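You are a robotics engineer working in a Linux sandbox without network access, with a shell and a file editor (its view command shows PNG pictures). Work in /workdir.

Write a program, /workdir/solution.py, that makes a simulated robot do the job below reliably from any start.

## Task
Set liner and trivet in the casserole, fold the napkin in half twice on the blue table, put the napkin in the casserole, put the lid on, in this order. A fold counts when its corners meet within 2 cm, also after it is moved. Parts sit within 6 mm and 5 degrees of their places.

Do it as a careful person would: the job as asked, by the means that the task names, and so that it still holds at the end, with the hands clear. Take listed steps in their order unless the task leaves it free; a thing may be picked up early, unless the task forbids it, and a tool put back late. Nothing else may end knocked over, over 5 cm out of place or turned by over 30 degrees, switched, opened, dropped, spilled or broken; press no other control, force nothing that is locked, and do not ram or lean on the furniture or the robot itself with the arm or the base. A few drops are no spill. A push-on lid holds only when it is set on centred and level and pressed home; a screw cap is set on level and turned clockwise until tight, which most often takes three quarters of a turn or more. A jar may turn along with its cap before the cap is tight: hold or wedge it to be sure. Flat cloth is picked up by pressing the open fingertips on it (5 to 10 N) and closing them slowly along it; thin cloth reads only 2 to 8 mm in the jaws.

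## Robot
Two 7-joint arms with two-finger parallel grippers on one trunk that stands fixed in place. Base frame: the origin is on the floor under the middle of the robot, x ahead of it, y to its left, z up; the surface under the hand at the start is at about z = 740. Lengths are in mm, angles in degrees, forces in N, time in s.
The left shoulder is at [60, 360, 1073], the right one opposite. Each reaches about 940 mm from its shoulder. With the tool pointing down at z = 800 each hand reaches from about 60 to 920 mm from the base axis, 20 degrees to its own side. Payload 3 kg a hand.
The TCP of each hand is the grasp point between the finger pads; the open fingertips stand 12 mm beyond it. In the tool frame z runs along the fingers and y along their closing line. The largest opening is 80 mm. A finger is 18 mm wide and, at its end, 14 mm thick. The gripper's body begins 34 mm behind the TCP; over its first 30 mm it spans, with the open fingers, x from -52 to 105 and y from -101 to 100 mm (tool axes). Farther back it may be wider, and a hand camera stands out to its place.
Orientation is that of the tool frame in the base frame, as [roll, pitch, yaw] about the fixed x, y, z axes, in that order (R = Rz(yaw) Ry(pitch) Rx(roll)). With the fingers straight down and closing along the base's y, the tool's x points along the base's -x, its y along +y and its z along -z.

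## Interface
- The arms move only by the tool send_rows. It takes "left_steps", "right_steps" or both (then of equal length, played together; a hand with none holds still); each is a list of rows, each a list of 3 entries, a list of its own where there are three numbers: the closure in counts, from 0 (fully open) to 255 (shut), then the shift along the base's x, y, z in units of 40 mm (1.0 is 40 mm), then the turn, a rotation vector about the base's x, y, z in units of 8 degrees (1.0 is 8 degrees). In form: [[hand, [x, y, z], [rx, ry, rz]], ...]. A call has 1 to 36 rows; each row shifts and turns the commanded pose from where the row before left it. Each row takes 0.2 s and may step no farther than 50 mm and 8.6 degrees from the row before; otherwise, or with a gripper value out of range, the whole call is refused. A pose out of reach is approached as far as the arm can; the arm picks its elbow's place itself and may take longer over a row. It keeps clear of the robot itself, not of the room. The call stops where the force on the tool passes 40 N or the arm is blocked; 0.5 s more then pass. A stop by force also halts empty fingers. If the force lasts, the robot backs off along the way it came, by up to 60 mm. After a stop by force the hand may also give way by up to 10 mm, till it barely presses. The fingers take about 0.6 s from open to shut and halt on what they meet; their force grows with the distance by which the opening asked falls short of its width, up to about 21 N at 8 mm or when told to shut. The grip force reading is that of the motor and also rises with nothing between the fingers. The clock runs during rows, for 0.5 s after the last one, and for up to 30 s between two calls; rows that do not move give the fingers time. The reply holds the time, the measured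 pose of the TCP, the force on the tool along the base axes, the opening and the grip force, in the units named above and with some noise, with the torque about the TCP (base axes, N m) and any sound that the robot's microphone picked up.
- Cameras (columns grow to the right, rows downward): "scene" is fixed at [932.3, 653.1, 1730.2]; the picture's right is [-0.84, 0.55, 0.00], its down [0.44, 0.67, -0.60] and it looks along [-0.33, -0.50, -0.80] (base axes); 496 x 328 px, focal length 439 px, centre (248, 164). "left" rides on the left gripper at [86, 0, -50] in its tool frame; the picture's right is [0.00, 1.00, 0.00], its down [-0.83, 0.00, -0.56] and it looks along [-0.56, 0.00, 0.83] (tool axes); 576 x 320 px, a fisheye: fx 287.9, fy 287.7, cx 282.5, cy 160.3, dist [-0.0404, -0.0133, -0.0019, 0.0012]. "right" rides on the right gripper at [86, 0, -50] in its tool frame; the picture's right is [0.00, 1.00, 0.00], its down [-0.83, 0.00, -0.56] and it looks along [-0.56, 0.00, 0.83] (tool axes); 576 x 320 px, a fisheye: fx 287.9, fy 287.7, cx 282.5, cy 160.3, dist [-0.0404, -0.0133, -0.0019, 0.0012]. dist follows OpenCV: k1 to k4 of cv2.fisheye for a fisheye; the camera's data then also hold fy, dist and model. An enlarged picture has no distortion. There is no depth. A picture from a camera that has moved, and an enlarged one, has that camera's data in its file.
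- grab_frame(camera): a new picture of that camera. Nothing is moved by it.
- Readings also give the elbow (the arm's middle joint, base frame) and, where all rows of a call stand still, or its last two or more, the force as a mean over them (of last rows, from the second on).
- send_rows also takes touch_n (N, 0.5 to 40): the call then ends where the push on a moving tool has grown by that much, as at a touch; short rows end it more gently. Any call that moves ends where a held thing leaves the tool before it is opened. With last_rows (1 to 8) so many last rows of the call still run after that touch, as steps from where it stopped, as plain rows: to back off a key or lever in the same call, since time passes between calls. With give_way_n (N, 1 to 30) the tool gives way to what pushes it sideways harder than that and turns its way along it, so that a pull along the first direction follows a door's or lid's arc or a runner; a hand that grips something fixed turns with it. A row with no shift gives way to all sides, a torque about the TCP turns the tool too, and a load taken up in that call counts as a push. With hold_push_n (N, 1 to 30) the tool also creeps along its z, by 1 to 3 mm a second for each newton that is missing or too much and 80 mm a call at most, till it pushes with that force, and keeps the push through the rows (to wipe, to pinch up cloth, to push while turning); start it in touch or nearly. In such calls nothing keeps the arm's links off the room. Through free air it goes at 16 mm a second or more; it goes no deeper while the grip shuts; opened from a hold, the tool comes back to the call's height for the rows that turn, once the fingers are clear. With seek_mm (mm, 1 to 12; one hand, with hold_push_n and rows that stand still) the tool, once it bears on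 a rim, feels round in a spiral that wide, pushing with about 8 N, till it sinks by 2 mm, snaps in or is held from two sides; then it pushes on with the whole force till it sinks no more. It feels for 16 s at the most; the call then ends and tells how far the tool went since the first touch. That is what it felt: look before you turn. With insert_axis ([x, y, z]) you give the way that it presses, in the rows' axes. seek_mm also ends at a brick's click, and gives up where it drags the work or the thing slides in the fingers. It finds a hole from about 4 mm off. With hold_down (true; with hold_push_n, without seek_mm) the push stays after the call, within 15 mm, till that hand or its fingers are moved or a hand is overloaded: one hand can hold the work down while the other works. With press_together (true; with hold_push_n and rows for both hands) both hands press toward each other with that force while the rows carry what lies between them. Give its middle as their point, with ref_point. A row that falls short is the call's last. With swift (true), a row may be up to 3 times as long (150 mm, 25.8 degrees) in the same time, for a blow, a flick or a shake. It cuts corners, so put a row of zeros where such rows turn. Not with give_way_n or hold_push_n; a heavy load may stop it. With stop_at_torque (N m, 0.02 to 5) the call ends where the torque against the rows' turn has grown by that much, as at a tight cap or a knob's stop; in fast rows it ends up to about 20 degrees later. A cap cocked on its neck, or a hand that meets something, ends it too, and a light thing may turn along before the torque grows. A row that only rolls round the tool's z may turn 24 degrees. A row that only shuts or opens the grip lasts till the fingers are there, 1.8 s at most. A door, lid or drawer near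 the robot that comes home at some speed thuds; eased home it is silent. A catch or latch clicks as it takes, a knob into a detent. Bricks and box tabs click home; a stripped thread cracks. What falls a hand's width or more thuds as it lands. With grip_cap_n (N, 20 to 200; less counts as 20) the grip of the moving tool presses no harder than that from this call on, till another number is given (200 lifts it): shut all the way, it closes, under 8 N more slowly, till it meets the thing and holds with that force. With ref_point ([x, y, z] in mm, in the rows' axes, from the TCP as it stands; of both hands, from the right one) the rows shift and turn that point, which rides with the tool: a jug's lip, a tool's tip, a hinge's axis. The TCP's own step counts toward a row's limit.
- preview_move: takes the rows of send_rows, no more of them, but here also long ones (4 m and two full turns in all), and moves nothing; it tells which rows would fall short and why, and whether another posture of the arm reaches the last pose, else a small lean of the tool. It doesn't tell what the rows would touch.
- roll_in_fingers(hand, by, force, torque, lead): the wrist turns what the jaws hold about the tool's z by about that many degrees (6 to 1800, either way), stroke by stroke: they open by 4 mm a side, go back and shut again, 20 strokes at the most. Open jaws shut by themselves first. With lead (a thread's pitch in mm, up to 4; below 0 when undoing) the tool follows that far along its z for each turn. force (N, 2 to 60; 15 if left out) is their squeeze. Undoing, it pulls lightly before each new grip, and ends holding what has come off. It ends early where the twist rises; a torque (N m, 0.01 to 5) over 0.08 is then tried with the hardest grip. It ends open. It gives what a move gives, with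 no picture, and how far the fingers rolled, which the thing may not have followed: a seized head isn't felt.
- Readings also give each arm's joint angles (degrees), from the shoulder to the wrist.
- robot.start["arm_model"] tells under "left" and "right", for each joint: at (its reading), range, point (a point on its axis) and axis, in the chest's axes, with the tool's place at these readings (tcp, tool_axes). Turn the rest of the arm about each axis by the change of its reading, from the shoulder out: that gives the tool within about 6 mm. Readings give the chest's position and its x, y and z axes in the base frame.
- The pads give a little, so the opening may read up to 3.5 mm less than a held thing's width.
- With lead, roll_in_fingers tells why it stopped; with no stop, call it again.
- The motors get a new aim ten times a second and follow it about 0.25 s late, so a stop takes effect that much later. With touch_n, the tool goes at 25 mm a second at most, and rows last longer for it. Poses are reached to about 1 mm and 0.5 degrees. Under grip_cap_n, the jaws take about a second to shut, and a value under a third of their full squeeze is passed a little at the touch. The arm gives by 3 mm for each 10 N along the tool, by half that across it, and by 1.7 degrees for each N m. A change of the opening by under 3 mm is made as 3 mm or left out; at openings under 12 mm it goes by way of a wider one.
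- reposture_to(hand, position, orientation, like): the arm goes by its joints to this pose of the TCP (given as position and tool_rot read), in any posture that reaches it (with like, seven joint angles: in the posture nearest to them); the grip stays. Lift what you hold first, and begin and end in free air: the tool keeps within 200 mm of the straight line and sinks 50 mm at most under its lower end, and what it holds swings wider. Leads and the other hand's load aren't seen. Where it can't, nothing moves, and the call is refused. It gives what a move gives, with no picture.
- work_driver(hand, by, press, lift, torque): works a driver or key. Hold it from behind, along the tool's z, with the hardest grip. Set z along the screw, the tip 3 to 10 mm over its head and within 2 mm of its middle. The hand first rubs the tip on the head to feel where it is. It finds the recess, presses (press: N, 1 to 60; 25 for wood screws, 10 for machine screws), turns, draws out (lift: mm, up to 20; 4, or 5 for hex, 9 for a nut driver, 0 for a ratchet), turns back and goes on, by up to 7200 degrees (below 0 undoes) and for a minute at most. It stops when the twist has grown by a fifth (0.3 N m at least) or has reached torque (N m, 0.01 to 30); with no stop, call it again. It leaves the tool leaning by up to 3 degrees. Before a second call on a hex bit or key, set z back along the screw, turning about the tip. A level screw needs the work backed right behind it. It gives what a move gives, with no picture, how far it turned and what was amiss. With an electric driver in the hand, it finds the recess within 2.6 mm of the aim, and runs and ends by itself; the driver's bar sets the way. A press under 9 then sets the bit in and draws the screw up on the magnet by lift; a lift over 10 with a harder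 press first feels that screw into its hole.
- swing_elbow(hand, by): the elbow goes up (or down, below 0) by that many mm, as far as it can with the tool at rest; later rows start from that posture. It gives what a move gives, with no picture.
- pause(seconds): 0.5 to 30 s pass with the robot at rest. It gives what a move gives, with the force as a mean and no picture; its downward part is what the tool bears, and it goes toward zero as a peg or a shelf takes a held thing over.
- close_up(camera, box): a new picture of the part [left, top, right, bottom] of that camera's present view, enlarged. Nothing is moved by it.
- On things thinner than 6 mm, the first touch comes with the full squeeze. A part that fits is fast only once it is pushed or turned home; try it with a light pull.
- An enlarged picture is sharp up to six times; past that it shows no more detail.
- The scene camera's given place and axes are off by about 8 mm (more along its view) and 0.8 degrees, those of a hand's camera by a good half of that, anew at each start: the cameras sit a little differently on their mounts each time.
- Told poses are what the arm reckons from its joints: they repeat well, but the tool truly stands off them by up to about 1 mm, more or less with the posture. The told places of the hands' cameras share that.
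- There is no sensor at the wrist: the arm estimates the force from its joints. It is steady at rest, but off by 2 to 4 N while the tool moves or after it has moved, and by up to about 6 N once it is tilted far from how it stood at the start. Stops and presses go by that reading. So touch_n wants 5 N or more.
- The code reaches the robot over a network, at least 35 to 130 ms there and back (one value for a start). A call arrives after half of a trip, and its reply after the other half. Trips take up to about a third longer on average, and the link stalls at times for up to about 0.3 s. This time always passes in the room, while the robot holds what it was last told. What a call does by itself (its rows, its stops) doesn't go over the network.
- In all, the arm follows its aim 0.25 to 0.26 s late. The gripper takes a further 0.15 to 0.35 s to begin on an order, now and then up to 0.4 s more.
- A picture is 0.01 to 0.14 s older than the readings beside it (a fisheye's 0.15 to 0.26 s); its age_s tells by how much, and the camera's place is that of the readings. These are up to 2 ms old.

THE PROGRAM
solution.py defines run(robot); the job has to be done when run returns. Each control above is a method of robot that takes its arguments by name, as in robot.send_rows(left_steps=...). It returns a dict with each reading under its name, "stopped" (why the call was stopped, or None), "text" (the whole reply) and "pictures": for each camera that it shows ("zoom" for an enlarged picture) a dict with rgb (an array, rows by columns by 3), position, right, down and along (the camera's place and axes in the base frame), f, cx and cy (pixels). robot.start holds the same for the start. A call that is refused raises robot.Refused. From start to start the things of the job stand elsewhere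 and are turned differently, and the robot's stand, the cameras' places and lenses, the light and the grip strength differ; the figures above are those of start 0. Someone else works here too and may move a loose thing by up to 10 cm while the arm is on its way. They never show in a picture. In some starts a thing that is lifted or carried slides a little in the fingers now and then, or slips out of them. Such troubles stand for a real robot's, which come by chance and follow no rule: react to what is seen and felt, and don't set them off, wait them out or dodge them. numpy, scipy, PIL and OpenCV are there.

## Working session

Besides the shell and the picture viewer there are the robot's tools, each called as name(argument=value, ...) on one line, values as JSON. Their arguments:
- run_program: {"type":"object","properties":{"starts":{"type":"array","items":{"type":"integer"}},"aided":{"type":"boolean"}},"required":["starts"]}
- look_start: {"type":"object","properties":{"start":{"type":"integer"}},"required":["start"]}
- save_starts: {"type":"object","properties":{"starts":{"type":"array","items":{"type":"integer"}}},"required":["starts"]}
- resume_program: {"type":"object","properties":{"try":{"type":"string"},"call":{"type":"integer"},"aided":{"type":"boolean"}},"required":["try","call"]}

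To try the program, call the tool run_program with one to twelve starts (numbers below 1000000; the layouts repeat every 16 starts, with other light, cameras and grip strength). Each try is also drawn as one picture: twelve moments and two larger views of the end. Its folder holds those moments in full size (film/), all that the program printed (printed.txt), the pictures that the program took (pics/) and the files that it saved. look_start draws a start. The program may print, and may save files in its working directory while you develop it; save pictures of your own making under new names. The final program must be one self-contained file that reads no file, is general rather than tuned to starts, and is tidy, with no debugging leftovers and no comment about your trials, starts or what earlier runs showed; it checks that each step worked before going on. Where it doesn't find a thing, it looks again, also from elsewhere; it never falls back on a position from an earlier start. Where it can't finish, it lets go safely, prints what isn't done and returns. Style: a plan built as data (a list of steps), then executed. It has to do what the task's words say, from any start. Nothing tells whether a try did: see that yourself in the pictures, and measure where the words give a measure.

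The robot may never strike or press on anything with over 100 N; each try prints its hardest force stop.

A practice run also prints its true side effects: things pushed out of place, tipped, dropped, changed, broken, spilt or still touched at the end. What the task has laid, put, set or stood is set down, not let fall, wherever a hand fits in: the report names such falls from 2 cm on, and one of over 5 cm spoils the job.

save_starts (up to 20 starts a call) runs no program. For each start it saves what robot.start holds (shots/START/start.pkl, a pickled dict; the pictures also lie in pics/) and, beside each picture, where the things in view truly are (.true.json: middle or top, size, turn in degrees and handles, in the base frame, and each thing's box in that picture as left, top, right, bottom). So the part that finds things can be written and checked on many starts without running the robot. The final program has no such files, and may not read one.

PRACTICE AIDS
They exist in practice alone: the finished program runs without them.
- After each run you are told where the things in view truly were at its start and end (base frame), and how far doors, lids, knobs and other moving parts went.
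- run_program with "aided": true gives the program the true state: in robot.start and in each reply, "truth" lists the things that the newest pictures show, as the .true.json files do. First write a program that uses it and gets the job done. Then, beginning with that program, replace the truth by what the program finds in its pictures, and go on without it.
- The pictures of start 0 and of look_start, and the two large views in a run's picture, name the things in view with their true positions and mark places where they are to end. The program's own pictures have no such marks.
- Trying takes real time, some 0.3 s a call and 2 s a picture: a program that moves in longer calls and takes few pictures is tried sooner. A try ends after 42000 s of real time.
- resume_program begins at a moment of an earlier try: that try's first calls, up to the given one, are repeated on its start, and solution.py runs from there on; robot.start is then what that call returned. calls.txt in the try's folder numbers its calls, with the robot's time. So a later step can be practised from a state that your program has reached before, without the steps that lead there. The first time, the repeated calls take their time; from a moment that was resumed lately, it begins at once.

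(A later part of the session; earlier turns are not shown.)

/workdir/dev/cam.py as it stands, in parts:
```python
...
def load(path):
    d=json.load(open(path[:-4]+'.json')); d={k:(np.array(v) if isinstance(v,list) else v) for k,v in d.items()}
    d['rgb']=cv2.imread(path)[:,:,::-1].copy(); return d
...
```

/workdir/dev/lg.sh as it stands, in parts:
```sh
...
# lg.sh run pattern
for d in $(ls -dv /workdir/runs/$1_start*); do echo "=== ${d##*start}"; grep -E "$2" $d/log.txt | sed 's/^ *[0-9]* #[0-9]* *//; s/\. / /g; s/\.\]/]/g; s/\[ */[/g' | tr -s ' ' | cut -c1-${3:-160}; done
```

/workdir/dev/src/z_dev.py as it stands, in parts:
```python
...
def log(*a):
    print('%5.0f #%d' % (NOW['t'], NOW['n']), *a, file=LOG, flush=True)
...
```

```bash
cd /workdir/dev; for r in 033 034; do for d in $(ls -dv /workdir/runs/${r}_start*); do echo "=== $r ${d##*start}"; awk '/== put the napkin/{p=1} /== put the lid/{p=0} p' $d/log.txt | grep -E "cloth|STOP|SHORT|!!|scoop|rim|REFUSED" | sed 's/^ *[0-9]* #[0-9]* *//; s/\. / /g; s/\.\]/]/g; s/\[ */[/g' | tr -s ' ' | cut -c1-110 | head -14; done; done
```

```text
=== 033 0
rim liner [0.1 1.3] su 1.00
cloth [512 172] line 94.4 129x131 box [-62 64 -73 66] own [[-50,-73],[-48,-65],[-62,-29],[-62,-60]] S 46 top 2
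scoop [2.9 2.6]
cloth [493 -139] line 79.5 120x128 box [-66 63 -64 66] own [[-55,-72],[-58,-66],[-69,-21],[-66,-62]] S 52 top 
=== 033 1
rim liner [-0.6 0.7] su 0.98
cloth [522 91] line 89.5 129x130 box [-63 62 -64 65] own [[-63,-64],[-47,-69],[-66,-53],[-64,-63]] S 25 top 16
scoop [4 3.4]
cloth [534 -213] line 73.3 125x126 box [-64 64 -65 63] own [[-64,-65],[-51,-69],[-62,-58],[-64,-63]] S 15 top 
=== 033 2
rim liner [-0.5 -0 ] su 0.96
cloth [532 170] line 96.5 122x136 box [-63 64 -70 65] own [[-57,-70],[-54,-65],[-67,-48],[-67,-56]] S 25 top 2
scoop [2.4 3.1]
cloth [495 -157] line 76.2 120x130 box [-63 63 -70 68] own [[-58,-70],[-56,-66],[-70,-45],[-67,-60]] S 28 top 
=== 033 3
rim liner [-0.3 0.1] su 0.98
cloth [531 133] line 94.5 129x130 box [-64 63 -63 65] own [[-63,-64],[-56,-59],[-64,-53],[-64,-63]] S 11 top 1
scoop [2.6 4.8]
cloth [479 -195] line 72.5 126x125 box [-64 64 -64 63] own [[-61,-63],[-60,-61],[-65,-55],[-64,-63]] S 11 top 
=== 033 4
rim liner [0.3 -0.2] su 0.99
cloth [519 124] line 90.3 122x133 box [-64 62 -69 66] own [[-58,-69],[-53,-50],[-66,-47],[-67,-56]] S 22 top 2
!! trouble
rim liner [0.3 -0.2] su 0.98
cloth [528 124] line 90.2 123x133 box [-62 64 -68 64] own [[-58,-68],[-50,-52],[-64,-46],[-67,-56]] S 23 top 2
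scoop [4 2.8]
cloth [493 -192] line 76.0 119x131 box [-62 63 -72 68] own [[-57,-72],[-51,-64],[-66,-19],[-67,-58]] S 53 top 
=== 033 5
=== 033 6
rim liner [-1 0.3] su 0.98
cloth [528 132] line 92.3 117x133 box [-60 63 -68 66] own [[-54,-68],[-48,-67],[-67,-47],[-64,-55]] S 28 top 2
scoop [3.5 2.7]
cloth [566 -162] line 79.2 125x115 box [-73 65 -66 59] own [[-41,-81],[-49,-73],[-73,-53],[-50,-71]] S 43 top 
=== 033 7
rim liner [-0.1 0.2] su 1.00
cloth [560 228] line 91.1 121x137 box [-63 62 -71 66] own [[-58,-71],[-53,-68],[-72,-47],[-68,-56]] S 29 top 2
!! trouble
rim liner [0 0.3] su 1.00
cloth [565 229] line 92.7 122x133 box [-64 62 -69 63] own [[-60,-69],[-52,-67],[-72,-45],[-69,-54]] S 30 top 2
STOP stopped in row 6 (left hand): the arm was blocked (arm near the other arm); the commanded pose is now the
STOP stopped in row 3 (left hand): the arm was blocked (arm near the other arm); the commanded pose is now the
scoop [3.8 2.5]
cloth [612 -60] line 88.2 126x125 box [-64 63 -66 67] own [[-55,-73],[-64,-66],[-81,-42],[-61,-63]] S 41 top 4
=== 033 10
rim liner [0.7 0.3] su 1.00
cloth [568 85] line 90.7 117x134 box [-60 62 -69 68] own [[-54,-69],[-51,-65],[-70,-44],[-64,-53]] S 29 top 27
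scoop [3.5 3.5]
cloth [533 -223] line 77.9 127x124 box [-68 65 -68 65] own [[-54,-73],[-68,-68],[-79,-48],[-62,-61]] S 36 top 
=== 033 11
rim liner [0.4 0.5] su 1.00
cloth [518 135] line 97.4 122x137 box [-62 63 -72 66] own [[-57,-72],[-53,-66],[-67,-49],[-69,-56]] S 25 top 2
scoop [2.4 3.2]
cloth [508 -186] line 74.1 121x129 box [-63 62 -72 66] own [[-56,-72],[-53,-72],[-64,-24],[-66,-61]] S 49 top 
=== 033 13
rim liner [-0.4 -0 ] su 0.99
cloth [504 194] line 94.8 121x135 box [-62 65 -71 66] own [[-59,-71],[-49,-68],[-68,-49],[-68,-56]] S 27 top 2
scoop [2.6 2.6]
cloth [543 -111] line 81.7 122x130 box [-63 63 -72 64] own [[-56,-72],[-53,-70],[-68,-51],[-65,-60]] S 25 top 
=== 033 15
rim liner [-0.8 -0.2] su 0.95
cloth [528 190] line 97.5 122x136 box [-62 62 -71 64] own [[-58,-71],[-51,-68],[-66,-48],[-69,-56]] S 25 top 2
scoop [2.5 3.2]
cloth [494 -132] line 80.4 118x130 box [-62 63 -72 67] own [[-59,-72],[-56,-68],[-68,-47],[-67,-60]] S 27 top 
=== 034 0
rim liner [-0.5 0.9] su 1.01
cloth [508 192] line 110.8 131x124 box [-67 67 -64 62] own [[-74,-53],[-45,-73],[-66,-56],[-67,-64]] S 35 top 
scoop [2.9 4.3]
SHORT left row 13 (row 13: joint 5, 6 at its end (1 is at the shoulder); short by 12.0 mm and 1.0 degrees)
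SHORT left row 2 (row 2: joint 5, 6 at its end (1 is at the shoulder); short by 12.0 mm and 1.0 degrees)
SHORT left row 2 (row 2: joint 5, 6 at its end (1 is at the shoulder); short by 12.0 mm and 1.0 degrees)
SHORT left row 2 (row 2: joint 5, 6 at its end (1 is at the shoulder); short by 11.0 mm and 1.0 degrees)
SHORT left row 2 (row 2: joint 5, 6 at its end (1 is at the shoulder); short by 11.0 mm and 1.0 degrees)
SHORT left row 2 (row 2: joint 5, 6 at its end (1 is at the shoulder); short by 11.0 mm and 1.0 degrees)
SHORT left row 2 (row 2: joint 5, 6 at its end (1 is at the shoulder); short by 12.0 mm and 1.0 degrees)
SHORT left row 2 (row 2: joint 5, 6 at its end (1 is at the shoulder); short by 12.0 mm and 1.0 degrees)
SHORT left row 2 (row 2: joint 5, 6 at its end (1 is at the shoulder); short by 12.0 mm and 1.0 degrees)
SHORT left row 2 (row 2: joint 5, 6 at its end (1 is at the shoulder); short by 12.0 mm and 1.0 degrees)
SHORT left row 2 (row 2: joint 5, 6 at its end (1 is at the shoulder); short by 12.0 mm and 1.0 degrees)
=== 034 1
rim liner [-0.5 0.8] su 0.98
cloth [529 119] line 109.7 128x131 box [-64 63 -65 63] own [[-62,-65],[-48,-63],[-66,-44],[-64,-65]] S 27 top 
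scoop [4 2.7]
cloth [530 -211] line 74.2 123x128 box [-62 63 -68 65] own [[-62,-68],[-56,-67],[-67,-49],[-66,-64]] S 22 top 
=== 034 2
=== 034 3
rim liner [0.2 0.2] su 0.99
cloth [535 151] line 109.6 127x128 box [-63 63 -66 64] own [[-63,-66],[-58,-62],[-62,-56],[-64,-61]] S 9 top 1
!! trouble
rim liner [0.2 0.2] su 0.98
cloth [542 152] line 107.7 128x128 box [-63 63 -66 64] own [[-62,-66],[-58,-62],[-62,-56],[-65,-61]] S 9 top 1
!! trouble
rim liner [-0.1 0.1] su 0.98
cloth [546 152] line 106.7 128x128 box [-63 64 -66 63] own [[-63,-66],[-57,-61],[-62,-55],[-65,-61]] S 10 top 
!! trouble
rim liner [0.1 0.3] su 0.99
cloth [548 151] line 105.2 128x128 box [-63 64 -66 63] own [[-63,-66],[-58,-62],[-63,-56],[-65,-62]] S 9 top 2
!! trouble
rim liner [0 0.3] su 0.99
cloth [551 152] line 104.1 129x128 box [-64 63 -65 63] own [[-64,-65],[-59,-61],[-63,-56],[-65,-61]] S 9 top 2
=== 034 4
=== 034 6
rim liner [-0.2 0.8] su 0.99
cloth [529 141] line 109.9 124x131 box [-63 61 -67 67] own [[-62,-67],[-61,-66],[-74,-44],[-65,-59]] S 26 top 
STOP stopped in row 1 (left hand): the arm was blocked (forearm on the other arm); the commanded pose is now t
STOP stopped in row 1 (left hand): the arm was blocked (arm near the other arm); the commanded pose is now the
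STOP stopped in row 1 (left hand): the arm was blocked (forearm on the other arm); the commanded pose is now t
STOP stopped in row 1 (left hand): the arm was blocked (arm near the other arm); the commanded pose is now the
STOP stopped in row 1 (left hand): the arm was blocked (arm near the other arm); the commanded pose is now the
STOP stopped in row 1 (left hand): the arm was blocked (arm near the other arm); the commanded pose is now the
STOP stopped in row 1 (left hand): the arm was blocked (arm near the other arm); the commanded pose is now the
!! trouble
rim liner [-0.3 0.7] su 0.97
cloth [530 141] line 109.7 124x130 box [-63 61 -66 68] own [[-62,-66],[-61,-66],[-74,-44],[-64,-59]] S 26 top 
!! trouble
rim liner [-0.3 0.7] su 0.99
=== 034 7
rim liner [-0.6 -0 ] su 1.00
cloth [571 227] line 110.0 129x130 box [-65 64 -64 64] own [[-62,-65],[-56,-62],[-65,-54],[-65,-64]] S 12 top 
scoop [2.3 3.6]
cloth [619 -69] line 79.8 125x126 box [-65 63 -64 63] own [[-64,-65],[-55,-64],[-61,-56],[-65,-64]] S 10 top 3
=== 034 8
rim liner [-0.3 -0.2] su 1.01
cloth [510 96] line 108.1 128x129 box [-65 64 -64 63] own [[-62,-65],[-54,-63],[-60,-54],[-65,-64]] S 11 top 1
scoop [3.7 3.1]
cloth [490 -241] line 72.2 125x125 box [-63 64 -65 64] own [[-63,-65],[-61,-64],[-66,-54],[-65,-64]] S 12 top 
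=== 034 9
rim liner [0.1 0.5] su 0.94
cloth [580 166] line 110.6 128x129 box [-63 64 -66 62] own [[-63,-66],[-60,-59],[-66,-54],[-63,-64]] S 13 top 
scoop [2.4 3.5]
cloth [548 -175] line 73.6 127x125 box [-65 64 -64 62] own [[-65,-64],[-59,-63],[-63,-55],[-65,-64]] S 11 top 
=== 034 10
rim liner [0.2 -0.2] su 1.01
cloth [567 103] line 108.2 127x131 box [-62 64 -67 64] own [[-60,-67],[-58,-62],[-67,-50],[-64,-62]] S 19 top 
scoop [2.9 3.5]
SHORT left row 26 (row 26: the arm would meet the other arm; short by 10.0 mm and 1.0 degrees)
SHORT left row 1 (row 1: the arm would meet the other arm; short by 3.0 mm and 0.0 degrees)
SHORT left row 1 (row 1: the arm would meet the other arm; short by 4.0 mm and 0.0 degrees)
SHORT left row 1 (row 1: the arm would meet the other arm; short by 4.0 mm and 0.0 degrees)
SHORT left row 1 (row 1: the arm would meet the other arm; short by 4.0 mm and 0.0 degrees)
SHORT left row 1 (row 1: the arm would meet the other arm; short by 4.0 mm and 0.0 degrees)
cloth [540 -232] line 70.5 121x128 box [-61 63 -71 65] own [[-58,-71],[-54,-68],[-64,-54],[-66,-61]] S 18 top 
=== 034 11
=== 034 15
rim liner [-0.9 0.2] su 0.98
cloth [535 212] line 108.3 130x130 box [-65 64 -66 62] own [[-63,-65],[-60,-61],[-63,-56],[-65,-66]] S 11 top 
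scoop [2.2 4.8]
SHORT left row 25 (row 25: the arm would meet the other arm; short by 6.0 mm and 1.0 degrees)
cloth [494 -135] line 77.1 126x127 box [-64 64 -65 63] own [[-63,-66],[-60,-62],[-65,-55],[-64,-65]] S 11 top 
```

```bash
cd /workdir/dev; for s in 0 6 1; do echo == $s; awk '/== put the napkin/{p=1} /== put the lid/{p=0} p' ../runs/034_start$s/log.txt | grep -v SHORT | sed 's/\. / /g; s/\.\]/]/g; s/\[ */[/g' | tr -s ' ' | cut -c1-170 | head -24; done; grep -m3 SHORT ../runs/034_start0/log.txt; python3 -c "
import pickle
s=pickle.load(open('/workdir/shots/0/start.pkl','rb'))
for h in ('left','right'):
    print(h,[ (j['range']) for j in s['arm_model'][h]['joints']] if 'joints' in s['arm_model'][h] else s['arm_model'][h])
"
```

```text
== 0
 534 #296 == put the napkin in the casserole
 536 #297 posture left [320 480 1080] [-24 -50 -0 160 -0 70 -24] [-114 282 1338] dt 2.6
 539 #298 posture right [525 -101 1048] [49 14 -17 102 -8 88 -26] [178 -260 1361] dt 2.6
 540 #300 rim liner [-0.5 0.9] su 1.01
 542 #301 posture right [340 -400 1080] [-8 -51 -0 160 -0 71 -8] [-133 -334 1335] dt 2.8
 545 #302 posture left [526 142 958] [33 14 -2 116 -17 73 -31] [193 277 1359] dt 2.7
 546 #304 cloth [508 192] line 110.8 131x124 box [-67 67 -64 62] own [[-74,-53],[-45,-73],[-66,-56],[-67,-64]] S 35 top 15.0
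 551 #306 posture left [424 299 900] [-46 -26 68 164 64 26 -106] [36 226 1370] dt 3.0
 556 #308 posture right [516 56 900] [64 23 -22 121 25 28 -88] [172 -201 1335] dt 2.9
 568 #313 scoop [2.9 4.3]
 588 #328 !! trouble
 599 #342 !! trouble
 604 #344 posture right [340 -400 1080] [-8 -51 -1 160 -0 71 -8] [-134 -335 1334] dt 3.2
 615 #347 posture left [624 330 1106] [2 20 0 83 1 103 2] [247 352 1341] dt 6.4
 619 #350 posture right [624 -330 1106] [1 20 2 83 1 103 3] [247 -354 1340] dt 3.1
 622 #353 posture left [739 149 1131] [12 36 6 57 5 91 15] [305 302 1281] dt 1.7
 626 #356 posture left [320 480 1080] [-24 -50 -0 160 -0 70 -24] [-115 282 1338] dt 3.8
 628 #357 posture right [739 -149 1131] [11 36 7 57 4 92 15] [306 -303 1280] dt 1.6
 633 #360 posture right [340 -400 1080] [-8 -51 -0 160 -0 71 -8] [-134 -334 1335] dt 3.8
 636 #361 posture left [504 80 1106] [7 11 22 99 9 95 29] [189 312 1369] dt 2.7
 637 #363 survey liner [2 -4]
 639 #364 posture left [320 480 1080] [-24 -50 -0 160 -0 70 -24] [-115 282 1338] dt 2.6
 642 #365 posture right [527 -105 1048] [49 14 -18 102 -8 88 -27] [178 -261 1361] dt 2.8
 643 #367 rim liner [-0.3 0.9] su 1.01
== 6
 521 #304 == put the napkin in the casserole
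 524 #305 posture left [320 480 1080] [-24 -50 -0 160 -0 70 -25] [-114 281 1338] dt 3.1
 528 #306 posture right [609 -125 1048] [47 26 -24 87 -5 92 -35] [225 -231 1324] dt 3.7
 529 #308 rim liner [-0.2 0.8] su 0.99
 532 #309 posture right [340 -400 1080] [-8 -52 -0 161 -0 71 -8] [-134 -333 1334] dt 3.2
 535 #310 posture left [548 90 958] [38 22 -4 105 -14 77 -30] [216 247 1337] dt 2.9
 536 #312 cloth [529 141] line 109.9 124x131 box [-63 61 -67 67] own [[-62,-67],[-61,-66],[-74,-44],[-65,-59]] S 26 top 22.0
 540 #314 posture left [444 248 900] [64 -13 -55 162 -34 15 -31] [109 413 1391] dt 2.4
 545 #316 posture right [532 4 900] [61 20 -23 125 27 27 -94] [175 -220 1345] dt 2.8
 552 #319 STOP stopped in row 1 (left hand): the arm was blocked (forearm on the other arm); the commanded pose is now the me [470.9, 172.4, 760.8] [506.6, 77.5, 761.9]
 553 #320 STOP stopped in row 1 (left hand): the arm was blocked (arm near the other arm); the commanded pose is now the meas [470.8, 172.4, 760.8] [506.7, 77.5, 762.2]
 554 #321 STOP stopped in row 1 (left hand): the arm was blocked (forearm on the other arm); the commanded pose is now the me [470.8, 172.4, 760.8] [506.7, 77.5, 762.2]
 554 #322 STOP stopped in row 1 (left hand): the arm was blocked (arm near the other arm); the commanded pose is now the meas [470.8, 172.5, 760.8] [506.7, 77.5, 762.1]
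 555 #323 STOP stopped in row 1 (left hand): the arm was blocked (arm near the other arm); the commanded pose is now the meas [470.8, 172.5, 760.8] [506.7, 77.5, 762.1]
 556 #324 STOP stopped in row 1 (left hand): the arm was blocked (arm near the other arm); the commanded pose is now the meas [470.8, 172.4, 760.8] [506.7, 77.5, 762.1]
 556 #325 STOP stopped in row 1 (left hand): the arm was blocked (arm near the other arm); the commanded pose is now the meas [470.8, 172.5, 760.8] [506.7, 77.5, 762.1]
 562 #326 !! trouble
 567 #328 posture left [320 480 1080] [-24 -50 -0 160 -0 71 -25] [-115 281 1338] dt 3.3
 572 #330 posture right [609 -124 1048] [48 26 -24 87 -5 91 -36] [225 -230 1323] dt 2.2
 573 #332 rim liner [-0.3 0.7] su 0.97
 576 #333 posture right [340 -400 1080] [-8 -51 -0 160 -0 71 -8] [-134 -333 1335] dt 3.2
 579 #334 posture left [548 90 958] [37 21 -4 105 -15 77 -30] [216 247 1337] dt 2.8
 580 #336 cloth [530 141] line 109.7 124x130 box [-63 61 -66 68] own [[-62,-66],[-61,-66],[-74,-44],[-64,-59]] S 26 top 22.0
 585 #338 posture left [445 248 900] [-26 -11 49 162 33 14 -79] [79 300 1393] dt 2.6
== 1
 390 #215 == put the napkin in the casserole
 394 #216 posture left [320 480 1080] [-24 -50 -0 160 -0 71 -24] [-114 282 1338] dt 3.4
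 397 #217 posture right [567 -169 1048] [34 14 -9 102 -13 87 -32] [195 -283 1360] dt 2.7
 398 #219 rim liner [-0.5 0.8] su 0.98
 401 #220 posture right [340 -400 1080] [-8 -51 -0 160 -0 71 -8] [-133 -334 1335] dt 2.9
 404 #221 posture left [548 68 958] [41 24 -6 102 -13 78 -30] [218 234 1330] dt 3.0
 405 #223 cloth [529 119] line 109.7 128x131 box [-64 63 -65 63] own [[-62,-65],[-48,-63],[-66,-44],[-64,-65]] S 27 top 23.0
 409 #225 posture left [444 226 900] [68 -12 -56 161 -34 15 -28] [116 403 1392] dt 2.7
 414 #227 posture right [532 -19 900] [59 18 -23 128 26 26 -95] [175 -231 1350] dt 2.9
 427 #232 scoop [4 2.7]
 452 #235 release [4 2.7]
 464 #240 posture left [320 480 1080] [-25 -50 0 160 0 70 -25] [-113 279 1338] dt 3.4
 469 #242 posture right [556 -164 1011] [33 12 -6 110 -18 78 -39] [187 -286 1365] dt 2.6
 470 #244 cloth [530 -211] line 74.2 123x128 box [-62 63 -68 65] own [[-62,-68],[-56,-67],[-67,-49],[-66,-64]] S 22 top 34.0
  573 #314    SHORT left  row 13 (row 13: joint 5, 6 at its end (1 is at the shoulder); short by 12.0 mm and 1.0 degrees)
  574 #315    SHORT left  row 2 (row 2: joint 5, 6 at its end (1 is at the shoulder); short by 12.0 mm and 1.0 degrees)
  575 #316    SHORT left  row 2 (row 2: joint 5, 6 at its end (1 is at the shoulder); short by 12.0 mm and 1.0 degrees)
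left {'at': [15.96, -8.76, 4.81, 126.26, 0.79, 62.48, 20.31], 'range': [[-164.0, 164.0], [-99.0, 99.0], [-164.0, 164.0], [6.0, 174.0], [-164.0, 164.0], [-33.0, 179.0], [-209.0, 119.0]], 'point': [[60.0, 360.0, 0.0], [60.0, 360.0, 0.0], [13.7, 373.2, 312.3], [89.9, 344.2, 324.8], [444.6, 211.6, 220.5], [444.6, 211.6, 220.5], [527.1, 181.1, 113.5]], 'axis': [[0.0, 0.0, -1.0], [0.2749, 0.9615, 0.0], [0.1464, -0.0419, -0.9883], [0.3536, 0.9353, 0.0128], [-0.8316, 0.308, 0.4621], [0.3476, 0.9376, 0.0005], [-0.0001, -0.0004, 1.0]], 'slides': [False, False, False, False, False, False, False], 'tcp': [527.2, 181.1, 13.5], 'tool_axes': [[-1.0, 0.0006, -0.0001], [0.0006, 1.0, 0.0004], [0.0001, 0.0004, -1.0]]}
right {'at': [18.67, -10.66, 5.7, 133.74, 1.35, 56.88, 23.65], 'range': [[-164.0, 164.0], [-99.0, 99.0], [-164.0, 164.0], [6.0, 174.0], [-164.0, 164.0], [-33.0, 179.0], [-209.0, 119.0]], 'point': [[60.0, -360.0, 0.0], [60.0, -360.0, 0.0], [4.6, -378.7, 310.5], [78.4, -345.1, 325.7], [413.7, -196.8, 185.0], [413.7, -196.8, 185.0], [494.4, -161.5, 78.0]], 'axis': [[0.0, 0.0, 1.0], [-0.3202, 0.9474, 0.0], [-0.1753, -0.0592, 0.9827], [-0.411, 0.9115, -0.0184], [0.7676, 0.3351, -0.5464], [-0.3993, 0.9168, 0.0013], [-0.0005, 0.0012, -1.0]], 'slides': [False, False, False, False, False, False, False], 'tcp': [494.3, -161.4, -22.0], 'tool_axes': [[-1.0, 0.002, 0.0005], [0.002, 1.0, 0.0012], [-0.0005, 0.0012, -1.0]]}
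```

```bash
cd /workdir/dev; cat > post.py <<'E'
import glob,re,sys
import numpy as np
for r in sys.argv[1:]:
  for f in sorted(glob.glob(f'/workdir/runs/{r}_start*/log.txt')):
    step='';line=''
    seen=set()
    for l in open(f):
        if '==' in l: step=l.split('== ')[1].strip()[-10:]
        if ' cloth [' in l: line=re.findall(r'line (\S+)',l)[0]
        if 'posture' in l:
            v=[np.array(x.replace('.',' ').split(),float) for x in re.findall(r'\[([^\]]*)\]',l)]
            if abs(v[0][2]-900)<1 and (v[1][3]>140 or abs(v[1][2])>35):
                k=(step,'left' in l)
                if k in seen: continue
                seen.add(k)
                print(f.split('/')[3],step,'L' if 'left' in l else 'R',line,v[0][:2].astype(int),v[1].astype(int))
E
python3 post.py 028 029 030 031 032 033 034 | awk '{print}' | cut -c1-120 | head -120
```

```text
030_start0 in in half L 92.1 [499 230] [ 21   2  -5 146   1  32 -72]
030_start0 trial L 135.6 [416 268] [-36 -21  59 163  48  29 -65]
030_start0 again L 46.9 [565 293] [  16    7   -9  141   17   25 -140]
030_start1 in in half L 93.5 [512 245] [ 22   3  -8 144   1  33 -73]
030_start1 trial L 134.5 [432 206] [-22 -11  49 159  28  22 -45]
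030_start10 trial L 135.0 [472 179] [ 28  -1  -4 152   8  21 -28]
030_start11 in in half L 95.6 [478 211] [ 38   0 -18 148   0  32 -65]
030_start12 in in half L 90.6 [494 340] [ 25  -2 -23 150  -1  32 -86]
030_start12 trial L 134.7 [405 356] [ 55 -28 -63 163 -43  38 -15]
030_start12 again L 44.3 [552 369] [  13    6  -14  143   20   26 -154]
030_start13 in in half L 96.4 [471 273] [ 10  -3   2 152   0  31 -72]
030_start13 trial L 135.1 [409 301] [-44 -27  62 164  55  34 -76]
030_start13 again L 41.6 [561 314] [  15    7   -9  141   18   26 -149]
030_start14 in in half L 94.3 [538 329] [  6   5  -2 141   0  34 -82]
030_start14 trial L 135.0 [442 354] [-51 -17  57 160  42  29 -76]
030_start15 in in half L 93.6 [514 285] [ 17   2  -8 145   0  32 -77]
030_start15 trial L 134.9 [431 289] [-43 -21  61 162  61  28 -82]
030_start2 in in half L 93.6 [515 234] [ 22   4  -7 143   1  33 -72]
030_start2 trial L 134.9 [433 263] [ 16  -9  -1 159  -1  30 -30]
030_start3 in in half L 93.2 [512 274] [ 17   2  -7 145   0  32 -76]
030_start3 trial L 135.1 [434 234] [ 18  -7   0 157   0  30 -26]
030_start8 in in half L 92.3 [479 132] [ 32   5  -3 142   0  33 -59]
030_start8 trial L 134.8 [405 165] [-24 -15  59 160  36  24 -42]
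030_start9 trial L 135.2 [480 249] [ 14  -3   0 154  11  22 -40]
031_start0 in in half L 92.1 [498 230] [ 22   2  -6 146   0  32 -72]
031_start0 half again L 135.4 [417 274] [-37 -22  58 163  48  30 -67]
031_start0  casserole L 81.2 [486 313] [   0   -4    7  156   26   20 -116]
031_start0  casserole R 81.2 [446  56] [  9  18  36 131 -33  25 -10]
031_start1  casserole R 93.8 [ 368 -516] [ 22 -24 -57 164 -36  36 -92]
031_start1 in in half L 93.5 [512 246] [ 18   3  -4 144   1  33 -73]
031_start1 half again L 131.2 [426 210] [-21 -12  48 160  32  24 -51]
031_start1  casserole L 79.6 [493 244] [  21   -1   -5  153   23   19 -106]Traceback (most recent call last):
  File "/workdir/dev/post.py", line 12, in <module>
    if abs(v[0][2]-900)<1 and (v[1][3]>140 or abs(v[1][2])>35):
                               ~^^^
IndexError: list index out of range
```

```bash
cd /workdir/dev; sed -i "s/if 'posture' in l:/if ' posture ' in l and 'REFUSED' not in l and 'dt ' in l:/" post.py; python3 post.py 031 032 033 034 | grep -E "casserole" | cut -c1-120 | head -70
```

```text
031_start0  casserole L 81.2 [486 313] [   0   -4    7  156   26   20 -116]
031_start0  casserole R 81.2 [446  56] [  9  18  36 131 -33  25 -10]
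031_start1  casserole R 93.8 [ 368 -516] [ 22 -24 -57 164 -36  36 -92]
031_start1  casserole L 79.6 [493 244] [  21   -1   -5  153   23   19 -106]
031_start10  casserole R 90.6 [ 427 -524] [ -16   -6   -8  156   -1   30 -113]
031_start10  casserole L 89.5 [526 230] [ 21   3  -5 148  18  18 -91]
031_start11  casserole R 95.5 [ 480 -510] [ -12    0   -8  148    0   32 -110]
031_start11  casserole L 74.7 [507 266] [  18    0   -6  151   24   21 -116]
031_start12  casserole R 90.6 [ 487 -346] [ 10  -2  -8 151  -1  31 -88]
031_start12  casserole L 81.3 [472 405] [ -31   -6   26  156   33   25 -134]
031_start13  casserole R 96.5 [ 441 -445] [  -4   -8   -8  158   -2   30 -101]
031_start13  casserole L 79.3 [489 339] [  -6   -4    9  155   27   22 -123]
031_start14  casserole R 94.2 [ 484 -367] [  9  -3 -10 152  -1  31 -90]
031_start15  casserole R 93.9 [ 378 -422] [ 34 -29 -55 167 -41  37 -73]
031_start15  casserole L 82.8 [507 325] [  15   -1  -10  152   24   21 -115]
031_start2  casserole R 93.8 [ 415 -466] [ 24 -15 -45 161 -20  32 -92]
031_start2  casserole L 83.3 [489 312] [  -2   -4    9  156   26   20 -114]
031_start3  casserole R 93.7 [ 361 -515] [ 22 -27 -58 165 -40  37 -90]
031_start3  casserole L 86.3 [486 277] [   0   -4   12  156   24   18 -104]
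031_start8  casserole R 92.3 [ 385 -564] [ -21   -9  -12  159   -4   30 -120]
031_start8  casserole L 81.5 [475 219] [  11   -3    9  156   23   17 -100]
031_start9  casserole R 93.6 [ 414 -487] [ 24 -14 -48 160 -21  32 -95]
031_start9  casserole L 81.0 [563 288] [  36    8  -28  141   30   24 -117]
033_start0  casserole L 94.4 [458 298] [ -44  -13   59  160   47   21 -114]
033_start0  casserole R 94.4 [478  39] [  6  20  36 130 -27  24 -32]
033_start1  casserole R 93.6 [ 368 -516] [ 22 -24 -56 164 -36  36 -92]
033_start1  casserole L 89.5 [479 221] [ 23  -2  -3 156  16  15 -87]
033_start10  casserole R 90.5 [ 428 -524] [ -20   -6   -4  155   -1   31 -113]
033_start10  casserole L 90.7 [521 215] [ 25   3  -6 148  17  17 -87]
033_start11  casserole R 95.5 [ 480 -511] [ -12    0   -7  148    0   32 -110]
033_start11  casserole L 97.4 [455 258] [-25  -9  44 161  34  16 -95]
033_start13  casserole R 96.6 [ 441 -446] [  -9   -8   -4  158   -1   30 -102]
033_start13  casserole L 94.8 [448 320] [ -42  -15   54  162   50   22 -119]
033_start15  casserole R 93.9 [ 378 -422] [ 34 -29 -55 167 -40  38 -73]
033_start15  casserole L 97.5 [465 313] [ -46  -12   58  159   45   20 -112]
033_start2  casserole R 93.7 [ 415 -466] [ 24 -15 -45 161 -20  31 -92]
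033_start2  casserole L 96.5 [471 294] [ -34   -8   48  159   36   18 -104]
033_start3  casserole R 93.7 [ 361 -515] [ 22 -27 -58 165 -39  37 -90]
033_start3  casserole L 94.5 [477 259] [  0  -4  16 158  21  15 -90]
033_start4  casserole R 93.7 [ 441 -504] [ -13   -5   -8  155   -1   30 -110]
033_start4  casserole L 90.3 [474 254] [-10  -5  27 157  26  16 -98]
033_start5  casserole R 94.0 [ 435 -521] [ -14   -5   -9  154   -1   31 -112]
033_start6  casserole R 93.8 [ 500 -473] [ -10    1   -4  146    0   32 -104]
033_start6  casserole L 92.3 [477 260] [ -1  -4  16 157  22  16 -94]
033_start7  casserole R 93.8 [ 543 -336] [  5   6  -2 141   1  34 -88]
033_start7  casserole L 91.1 [511 357] [   8   -1   -7  152   23   20 -110]
034_start0  casserole L 110.8 [424 299] [ -46  -26   68  164   64   26 -106]
034_start1  casserole R 93.6 [ 368 -516] [ 22 -24 -57 164 -36  36 -92]
034_start1  casserole L 109.7 [444 226] [ 68 -12 -56 161 -34  15 -28]
034_start10  casserole R 90.4 [ 428 -524] [ -18   -6   -6  156   -1   30 -113]
034_start10  casserole L 108.2 [484 213] [ 24  -2  -4 155   2  13 -55]
034_start11  casserole R 95.6 [ 480 -510] [ -11    0   -8  148    0   32 -110]
034_start15  casserole R 93.7 [ 378 -423] [ 34 -29 -55 167 -40  37 -74]
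034_start15  casserole L 108.3 [453 322] [ -40  -13   53  162   44   18 -100]
034_start2  casserole R 93.8 [ 414 -466] [ 24 -15 -45 161 -21  31 -92]
034_start3  casserole R 93.8 [ 361 -515] [ 22 -26 -58 165 -39  37 -90]
034_start3  casserole L 109.6 [451 260] [-29 -11  50 162  34  14 -81]
034_start4  casserole R 93.8 [ 441 -504] [ -14   -5   -7  155   -2   31 -110]
034_start6  casserole R 93.8 [ 500 -473] [ -10    1   -4  146    0   32 -104]
034_start6  casserole L 109.9 [444 248] [ 64 -13 -55 162 -34  15 -31]
034_start7  casserole L 110.0 [485 334] [-46  -7  54 158  30  16 -91]
034_start8  casserole R 92.4 [ 385 -564] [ -21   -9  -12  159   -4   30 -120]
034_start8  casserole L 108.1 [429 206] [ 73 -14 -59 162 -39  16 -22]
034_start9  casserole R 93.6 [ 414 -486] [ 24 -14 -47 160 -20  32 -95]
034_start9  casserole L 110.6 [494 272] [ 13  -2  -1 156   7  14 -65]
```

```bash
cd /workdir/dev; for r in 028 029 030 031 032 033 034; do for d in $(ls -dv /workdir/runs/${r}_start* 2>/dev/null); do echo -n "$r ${d##*start}: "; grep -E " seated (liner|trivet|lid) True|picked trivet" $d/log.txt | sed 's/^ *[0-9]* #[0-9]* *//; s/\. / /g; s/\.\]/]/g; s/\[ */[/g; s/seated //; s/ True su [0-9.]* \[[^]]*\]//; s/picked trivet \(.\)[a-z]* [0-9.]* \[[^]]*\] yaw/\1/' | tr -s ' ' | tr '\n' ';' | cut -c1-130; echo; done; done | grep trivet
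```

```text
029 0: liner [0 1 7] 0;l 0;trivet [-1 4 -6] 0;
029 1: liner [1 -1 7] 0;l 0;trivet [2 2 -6] 0;
029 2: liner [1 1 7] 0;l -0;trivet [2 3 -6] 0;
029 3: liner [2 1 7] 0;l 0;trivet [2 4 -6] 0;
029 6: liner [2 0 7] 0;l -0;trivet [1 3 -6] 0;lid [-1 3 49] 0;
029 7: liner [0 1 7] 0;l -0;trivet [0 3 -6] 0;lid [-2 2 49] 0;
029 8: liner [3 1 7] 0;l -0;trivet [3 4 -6] 0;
029 9: liner [2 0 7] 0;l 0;trivet [2 3 -6] 0;
029 11: liner [1 0 7] 0;l 0;l 0;trivet [1 1 -6] 0;lid [1 -1 49] 0;
029 12: liner [0 0 7] 0;l -0;trivet [1 3 -6] 0;lid [-1 2 49] 0;
029 13: liner [1 0 7] 0;l 0;trivet [0 3 -6] 0;
029 15: liner [1 0 7] 0;l -0;trivet [2 2 -6] 0;
031 0: liner [2 2 7] 0;l -0;trivet [1 5 -6] 0;lid [-1 2 49] 0;
031 1: liner [1 -1 7] 0;l 0;trivet [1 2 -6] 0;
031 2: liner [1 0 7] 0;l 0;trivet [2 3 -6] 0;lid [0 3 49] 0;
031 3: liner [0 0 7] 0;l -0;trivet [0 3 -6] 0;lid [-2 0 49] 0;
031 8: liner [3 1 7] 0;l -0;trivet [3 4 -6] 0;lid [-1 2 49] 0;
031 9: liner [1 0 7] 0;l 0;trivet [2 4 -6] 0;lid [0 1 49] 0;
031 10: liner [1 -1 7] 0;l -0;trivet [0 3 -6] 0;lid [1 -1 49] 0;
031 11: liner [2 0 7] 0;l -0;trivet [2 1 -6] 0;lid [2 1 49] 0;
031 12: liner [1 0 7] 0;l 0;trivet [2 4 -6] 0;lid [1 2 49] 0;
031 13: liner [2 -1 7] 0;l 0;trivet [1 0 -6] 0;lid [-1 -1 49] 0;
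031 14: liner [1 0 7] 0;l -0;trivet [1 2 -6] 0;
031 15: liner [2 0 7] 0;l 0;trivet [2 2 -6] 0;lid [-1 2 49] 0;
033 0: liner [2 2 7] 0;l 0;trivet [1 5 -6] 0;lid [0 3 49] 0;
033 1: liner [2 -1 7] 0;l -0;trivet [2 3 -6] 0;lid [0 2 49] 0;
033 2: liner [0 1 7] 0;l 0;trivet [0 4 -6] 0;lid [0 3 49] 0;
033 3: liner [2 0 7] 0;l -0;trivet [1 3 -6] 0;lid [2 -1 49] 0;
033 4: liner [3 0 7] 0;l -0;trivet [2 0 -6] 0;lid [0 2 49] 0;
033 5: liner [1 0 7] 0;l -0;trivet [1 3 -6] 0;
033 6: liner [2 0 7] 0;l 0;trivet [2 4 -6] 0;lid [0 2 49] 0;
033 7: liner [-1 1 7] 0;l -0;trivet [0 3 -6] 0;lid [-1 0 49] 0;
033 10: liner [2 -1 7] 0;l -0;trivet [2 2 -6] 0;lid [1 0 49] 0;
033 11: liner [1 0 7] 0;l -0;trivet [2 3 -6] 0;lid [1 -1 49] 0;
033 13: liner [1 1 7] 0;l -0;trivet [1 4 -6] 0;lid [0 0 49] 0;
033 15: liner [1 1 7] 0;l -0;l -0;trivet [125 619 -18] 0;lid [-1 1 49] 0;
034 0: liner [1 1 7] 0;l 0;l 0;trivet [0 4 -6] 0;
034 1: liner [2 0 7] 0;l -0;trivet [1 3 -6] 0;lid [0 0 49] 0;
034 2: liner [0 1 7] 0;l -0;trivet [1 2 -6] 0;
034 3: liner [2 0 7] 0;l 0;trivet [2 2 -6] 0;
034 4: liner [1 0 7] 0;l -0;trivet [1 0 -6] 0;
034 6: liner [0 0 7] 0;l -0;trivet [-1 3 -6] 0;lid [-1 3 49] 0;
034 7: liner [1 0 7] 0;l -0;trivet [1 4 -6] 0;lid [-1 2 49] 0;
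034 8: liner [1 0 7] 0;l -0;trivet [1 1 -6] 0;lid [0 1 49] 0;
034 9: liner [1 0 7] 0;l 0;trivet [1 4 -6] 0;lid [1 2 49] 0;
034 10: liner [1 0 7] 0;l -1;trivet [0 4 -6] 0;lid [0 0 49] 0;
034 15: liner [1 1 7] 0;l -0;trivet [1 3 -6] 0;lid [-1 3 49] 0;
```

```bash
cd /workdir/runs; cat 0{28,29,30,31,32,33,34}_start*/printed.txt | sort | uniq -c | sort -rn; for f in 0{28,29,31,33,34}_start*/printed.txt; do m=$(grep -E "moved|slip|not where|sliding" $f | cut -d: -f2 | sort | uniq -c | tr -s ' ' | tr '\n' ';'); [ -n "$m" ] && echo "${f%/*} $m"; done
```

```text
     39 Done.
     30 fold the napkin in half again: the pinch did not gather all layers evenly
     20 again: the fingers did not get the whole crease
     15 put the napkin in the casserole: the fingers did not get the whole crease
     15 put the napkin in the casserole: a hand cannot get to its pose
     11 fold the napkin in half again: the napkin has been moved
     10 set the trivet in the liner: the trivet has been moved
     10 set the liner in the casserole: the liner has been moved
      9 Not done: again; trial; again; trial; again; trial; again; trial
      8 fold the napkin in half again: a hand cannot get to its pose
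      7 fold the napkin in half: a hand cannot get to its pose
      7 fold the napkin in half again: the napkin does not lie as it should for this fold
      7 Not done: fold the napkin in half again; put the napkin in the casserole; put the lid on
      6 put the lid on: a hand cannot get to its pose
      6 fold the napkin in half: the napkin has been moved
      5 fold the napkin in half: the napkin does not lie as it should for this fold
      5 Not done: put the napkin in the casserole; put the lid on
      3 put the napkin in the casserole: the napkin does not lie folded
      2 set the trivet in the liner: stopped in row 9 (left hand): the held thing left the tool; the commanded pose is now the measured one
      2 set the trivet in the liner: stopped in row 4 (left hand): the held thing left the tool; the commanded pose is now the measured one
      2 set the liner in the casserole: stopped in row 6 (right hand): the held thing left the tool; the commanded pose is now the measured one
      2 fold the napkin in half: there is no room for the hands at the napkin
      2 Not done: fold the napkin in half; fold the napkin in half again; put the napkin in the casserole; put the lid on
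      1 set the trivet in the liner: the trivet is not where the hand should hold it
      1 set the trivet in the liner: the trivet is not seated
      1 set the trivet in the liner: stopped in row 7 (left hand): the held thing left the tool; the commanded pose is now the measured one
      1 set the liner in the casserole: the liner caught on the way down
      1 set the liner in the casserole: stopped in row 8 (right hand): the held thing left the tool; the commanded pose is now the measured one
      1 set the liner in the casserole: stopped in row 7 (right hand): the held thing left the tool; the commanded pose is now the measured one
      1 put the napkin in the casserole: stopped in row 8 (right hand): the force on the tool passed its limit at 51 N (the readings are from after the stop); the commanded pose is now the measured one
      1 put the napkin in the casserole: stopped in row 8 (right hand): the force on the tool passed its limit at 48 N (the readings are from after the stop); the commanded pose is now the measured one
      1 put the napkin in the casserole: stopped in row 7 (right hand): the force on the tool passed its limit at 57 N (the readings are from after the stop); the commanded pose is now the measured one
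      1 put the napkin in the casserole: stopped in row 6 (right hand): the force on the tool passed its limit at 40 N (the readings are from after the stop); the commanded pose is now the measured one
      1 put the lid on: the lid has been moved
      1 put the lid on: stopped in row 4 (right hand): the held thing left the tool; the commanded pose is now the measured one
      1 put the lid on: stopped in row 3 (left hand): the held thing left the tool; the commanded pose is now the measured one
      1 fold the napkin in half: the pinch did not gather all layers evenly
      1 fold the napkin in half again: the corners do not meet
      1 fold the napkin in half again: stopped in row 5 (right hand): the held thing left the tool; the commanded pose is now the measured one
      1 fold the napkin in half again: stopped in row 4 (left hand): the held thing left the tool; the commanded pose is now the measured one
      1 fold the napkin in half again: stopped in row 1 (right hand): the arm was blocked (forearm on something outside); the commanded pose is now the measured one
      1 Not done: set the liner in the casserole; set the trivet in the liner; fold the napkin in half; fold the napkin in half again; put the napkin in the casserole; put the lid on
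      1 Not done: put the lid on
      1 Not done: fold the napkin in half; trial; again; trial; again; trial; again; trial; again; trial
029_start0  1 the liner has been moved; 2 the napkin has been moved;
029_start1  5 the napkin has been moved;
029_start13  5 the trivet has been moved;
029_start15  1 the trivet has been moved;
029_start2  2 the napkin has been moved;
031_start1  1 the trivet has been moved;
031_start10  1 the lid has been moved;
031_start13  1 the liner has been moved;
031_start14  1 the trivet has been moved;
033_start13  1 the liner has been moved;
033_start15  1 the trivet is not where the hand should hold it;
033_start5  1 the liner has been moved;
034_start10  1 the trivet has been moved;
034_start11  5 the liner has been moved;
034_start2  1 the napkin has been moved;
034_start4  1 the liner has been moved; 1 the napkin has been moved;
034_start9  1 the trivet has been moved;
```

```bash
cd /workdir/runs; grep -lE "forearm on something|passed its limit|no room|put the lid on: a hand" 0{28,29,30,31,32,33,34}_start*/printed.txt | while read f; do echo "$f: $(grep -E 'forearm on something|passed its limit|no room|put the lid on: a hand' $f | cut -c1-70 | sort | uniq -c | tr -s ' ' | tr '\n' ';')"; done; grep -l "fold the napkin in half: a hand cannot" 0*/printed.txt; grep -l "half again: a hand cannot" 0*/printed.txt;  grep -l "half again: the napkin has been moved" 0*/printed.txt
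```

```text
029_start12/printed.txt:  1 fold the napkin in half again: stopped in row 1 (right hand): the arm ;
029_start13/printed.txt:  1 put the napkin in the casserole: stopped in row 6 (right hand): the fo; 1 put the napkin in the casserole: stopped in row 7 (right hand): the fo; 2 put the napkin in the casserole: stopped in row 8 (right hand): the fo;
031_start1/printed.txt:  6 put the lid on: a hand cannot get to its pose;
033_start15/printed.txt:  1 fold the napkin in half: there is no room for the hands at the napkin;
034_start15/printed.txt:  1 fold the napkin in half: there is no room for the hands at the napkin;
029_start9/printed.txt
033_start5/printed.txt
029_start3/printed.txt
029_start0/printed.txt
029_start1/printed.txt
029_start2/printed.txt
034_start2/printed.txt
034_start4/printed.txt
```

```bash
cd /workdir/runs; c(){ sed 's/^ *[0-9]* #[0-9]* *//; s/\. / /g; s/\.\]/]/g; s/\[ */[/g' | tr -s ' ' | cut -c1-170; }; echo 033_5; awk '/== fold the napkin in half$/{p=1} p' 033_start5/log.txt | c | uniq | head -30; echo; echo 029_12; grep -B8 -A3 "something outside\|forearm on som" 029_start12/log.txt | c; echo 034_2; awk '/== fold the napkin in half again/{p=1} p' 034_start2/log.txt | c | grep -v posture | head -24;  echo 034_4; awk '/== fold the napkin in half again/{p=1} p' 034_start4/log.txt | c | grep -v posture | head -24
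```

```text
033_5
== fold the napkin in half
posture right [340 -400 1080] [-8 -51 -0 160 -0 71 -8] [-133 -334 1335] dt 2.6
posture left [522 34 1058] [50 15 -9 100 -18 84 -44] [172 247 1358] dt 3.0
cloth [522 88] line 93.7 257x254 box [-130 129 -129 130] own [[129,130],[-130,126],[-129,-126],[129,-129]] S 363 top 7.0
posture left [513 220 900] [18 4 -1 142 0 33 -69] [161 329 1382] dt 2.0
posture right [530 -39 900] [13 19 22 123 -11 40 -52] [223 -292 1348] dt 2.9
extent [124 128 44] w [38.1 37.5]
extent [108 109 43] w [1.7 1.7] drawn [18 19 19 16]
STOP stopped in row 19 (left hand): the arm was blocked (arm near the other arm); the commanded pose is now the mea [563.5, 164.8, 783.2] [445.9, 46.7, 782.9]
STOP stopped in row 2 (left hand): the arm was blocked (arm near the other arm); the commanded pose is now the meas [563.3, 164.4, 783.3] [446.0, 46.4, 782.9]
STOP stopped in row 2 (left hand): the arm was blocked (arm near the other arm); the commanded pose is now the meas [563.4, 164.4, 783.3] [446.0, 46.4, 782.9]
STOP stopped in row 5 (left hand): the arm was blocked (arm near the other arm); the commanded pose is now the meas [563.0, 164.1, 825.0] [445.1, 47.1, 825.2]
STOP stopped in row 4 (left hand): the arm was blocked (arm near the other arm); the commanded pose is now the meas [562.9, 163.9, 845.9] [446.5, 46.8, 845.5]
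STOP stopped in row 3 (left hand): the arm was blocked (arm near the other arm); the commanded pose is now the meas [563.3, 164.6, 844.5] [446.2, 46.0, 844.4]
STOP stopped in row 6 (left hand): the arm was blocked (arm near the other arm); the commanded pose is now the meas [562.6, 164.1, 875.1] [445.4, 45.7, 874.7]
!! trouble
posture right [340 -400 1080] [-8 -51 -0 160 -0 71 -8] [-134 -334 1335] dt 2.7
posture left [522 34 1058] [50 14 -8 101 -18 84 -44] [171 248 1359] dt 3.2
cloth [534 72] line 134.8 125x257 box [-64 64 -128 131] own [[-54,-131],[-60,127],[-64,131],[-64,-128]] S 262 top 14.0
!! trouble
posture left [534 18 1058] [50 18 -8 96 -17 85 -45] [182 235 1349] dt 1.0
cloth [534 73] line 134.9 125x258 box [-65 63 -128 131] own [[-55,-131],[-60,127],[-64,131],[-65,-128]] S 262 top 14.0
!! trouble
posture left [534 19 1058] [50 18 -8 96 -18 85 -45] [182 235 1349] dt 0.9
cloth [533 72] line 134.9 125x258 box [-65 63 -128 130] own [[-55,-131],[-60,127],[-64,130],[-65,-128]] S 262 top 14.0
!! trouble
posture left [533 18 1058] [50 18 -8 96 -18 85 -45] [182 235 1349] dt 0.9
cloth [534 73] line 134.8 125x258 box [-65 63 -128 131] own [[-55,-131],[-61,127],[-64,131],[-65,-128]] S 262 top 14.0
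!! trouble
posture left [534 19 1058] [50 18 -8 96 -18 85 -45] [182 235 1349] dt 0.9

029_12
== fold the napkin in half
cloth [495 243] line 90.5 256x253 box [-129 129 -129 129] own [[129,129],[-129,125],[-129,-127],[129,-129]] S 363 top 7.0
slid [-0.3 30 ]
cloth [496 270] line 90.5 256x253 box [-130 130 -130 129] own [[130,129],[-130,126],[-128,-126],[130,-130]] S 365 top 4.0
pinch True w [1.7 1.7] before [128 125 124 128] gathered [18 18 14 16] true [-19 -17 15 18]
holds True [1.7 1.7]
holds True [1.7 1.7]
release [1.7 1.7]
STOP stopped in row 13 (right hand): the arm was blocked (forearm on something outside); the commanded pose is now [546.5, 407.9, 899.4] [343.6, -234.2, 1030.3]
cloth [501 266] line 135.4 125x256 box [-64 62 -130 129] own [[-61,-130],[-57,130],[-63,129],[-64,-130]] S 260 top 13.0
== fold the napkin in half again
cloth [501 265] line 135.1 125x257 box [-64 63 -131 129] own [[-60,-130],[-57,129],[-64,129],[-63,-131]] S 260 top 13.0
STOP stopped in row 1 (right hand): the arm was blocked (forearm on something outside); the commanded pose is now t [538.4, 226.5, 1059.1] [343.6, -235.6, 1030.5]
!! trouble
cloth [501 265] line 135.1 124x256 box [-63 63 -130 129] own [[-60,-130],[-57,130],[-63,129],[-63,-130]] S 260 top 13.0
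pinch True w [4.8 5 ] before [148 154 132 132] gathered [17 14 16 20] true [15 -20 -20 16]
--
rim liner [-0.1 -0.1] su 1.02
cloth [510 262] line 80.6 129x130 box [-63 65 -66 63] own [[-61,-66],[-59,-63],[-66,-54],[-63,-66]] S 13 top 21.0
scoop [2.2 3.1]
release [2.2 3.1]
cloth [582 -53] line 70.3 126x126 box [-65 65 -65 63] own [[-65,-63],[-61,-56],[-66,-51],[-65,-63]] S 12 top 41.0
== put the lid on
rim liner [-0.5 -0.2] su 1.02
STOP stopped in row 11 (right hand): the arm was blocked; the commanded pose is now the measured one [322.4, 484.3, 1076.9] [347.9, -377.3, 1073.4]
STOP stopped in row 2 (right hand): the arm was blocked (forearm on something outside); the commanded pose is now t [323.3, 479.0, 1079.0] [344.7, -382.8, 1070.5]
rim lid None su 0.43
survey lid [2 0]
rim lid [0.6 -0.1] su 1.02
--
SHORT right row 9 (row 9: joint 1 at its end (1 is at the shoulder); short by 20.0 mm and 5.0 degrees)
SHORT right row 2 (row 2: joint 1 at its end (1 is at the shoulder); short by 20.0 mm and 5.0 degrees)
SHORT right row 2 (row 2: joint 1 at its end (1 is at the shoulder); short by 21.0 mm and 5.0 degrees)
SHORT right row 2 (row 2: joint 1 at its end (1 is at the shoulder); short by 21.0 mm and 5.0 degrees)
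SHORT right row 2 (row 2: joint 1 at its end (1 is at the shoulder); short by 21.0 mm and 5.0 degrees)
SHORT right row 2 (row 2: joint 1 at its end (1 is at the shoulder); short by 20.0 mm and 5.0 degrees)
SHORT right row 2 (row 2: joint 1 at its end (1 is at the shoulder); short by 20.0 mm and 5.0 degrees)
seated lid True su 1.02 [0.5 0.8] [-1 2 49] 0
STOP stopped in row 8 (right hand): the arm was blocked (forearm on something outside); the commanded pose is now t [320.3, 478.9, 1080.0] [444.5, -252.0, 1084.0]
end
034_2
== fold the napkin in half again
variant 40 15
cloth [525 168] line 135.1 125x256 box [-64 64 -130 129] own [[-60,-131],[-62,129],[-64,129],[-63,-130]] S 260 top 12.0
extent [134 132 18] w [40.1 39.8]
extent [118 114 12] w [2 2] drawn [11 13 21 34]
!! trouble
variant 22 10
cloth [528 166] line 136.2 127x247 box [-68 67 -126 123] own [[-65,-120],[-47,137],[-68,120],[-65,-123]] S 261 top 13.0
extent [126 136 14] w [21.8 22.1]
!! trouble
variant 44 10
cloth [529 166] line 136.5 127x246 box [-66 68 -126 123] own [[-65,-119],[-45,138],[-66,121],[-65,-122]] S 261 top 13.0
extent [125 136 12] w [43.5 43.9]
extent [102 120 10] w [2.4 8.8] drawn [24 17 24 16]
!! trouble
variant 47 10
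cloth [525 168] line 131.4 120x252 box [-63 63 -128 135] own [[-66,-121],[-55,135],[-70,118],[-63,-128]] S 264 top 14.0
extent [132 133 16] w [46.9 46.9]
extent [100 109 11] w [2.4 2.4] drawn [22 26 29 28]
!! trouble
end
034_4
== fold the napkin in half again
variant 44 10
cloth [525 132] line 134.9 125x257 box [-64 62 -130 128] own [[-60,-130],[-57,130],[-64,128],[-64,-130]] S 260 top 13.0
extent [128 131 21] w [44 43.6]
extent [114 116 14] w [2.4 2 ] drawn [11 9 21 19]
!! trouble
variant 47 10
cloth [521 126] line 132.8 123x253 box [-63 63 -130 127] own [[-67,-119],[-50,137],[-63,127],[-61,-130]] S 267 top 15.0
extent [127 132 19] w [47.2 46.4]
extent [98 116 19] w [2.4 3.2] drawn [27 16 36 17]
!! trouble
variant 40 15
cloth [519 122] line 127.7 124x251 box [-66 64 -127 125] own [[-65,-121],[-53,136],[-66,125],[-62,-126]] S 261 top 15.0
extent [126 130 18] w [40 40]
extent [109 121 18] w [2.4 2 ] drawn [11 10 16 17]
!! trouble
variant 22 10
cloth [512 121] line 123.5 116x253 box [-69 60 -132 123] own [[-72,-114],[-52,139],[-69,123],[-58,-132]] S 271 top 15.0
extent [130 132 23] w [21.6 22 ]
!! trouble
end
```

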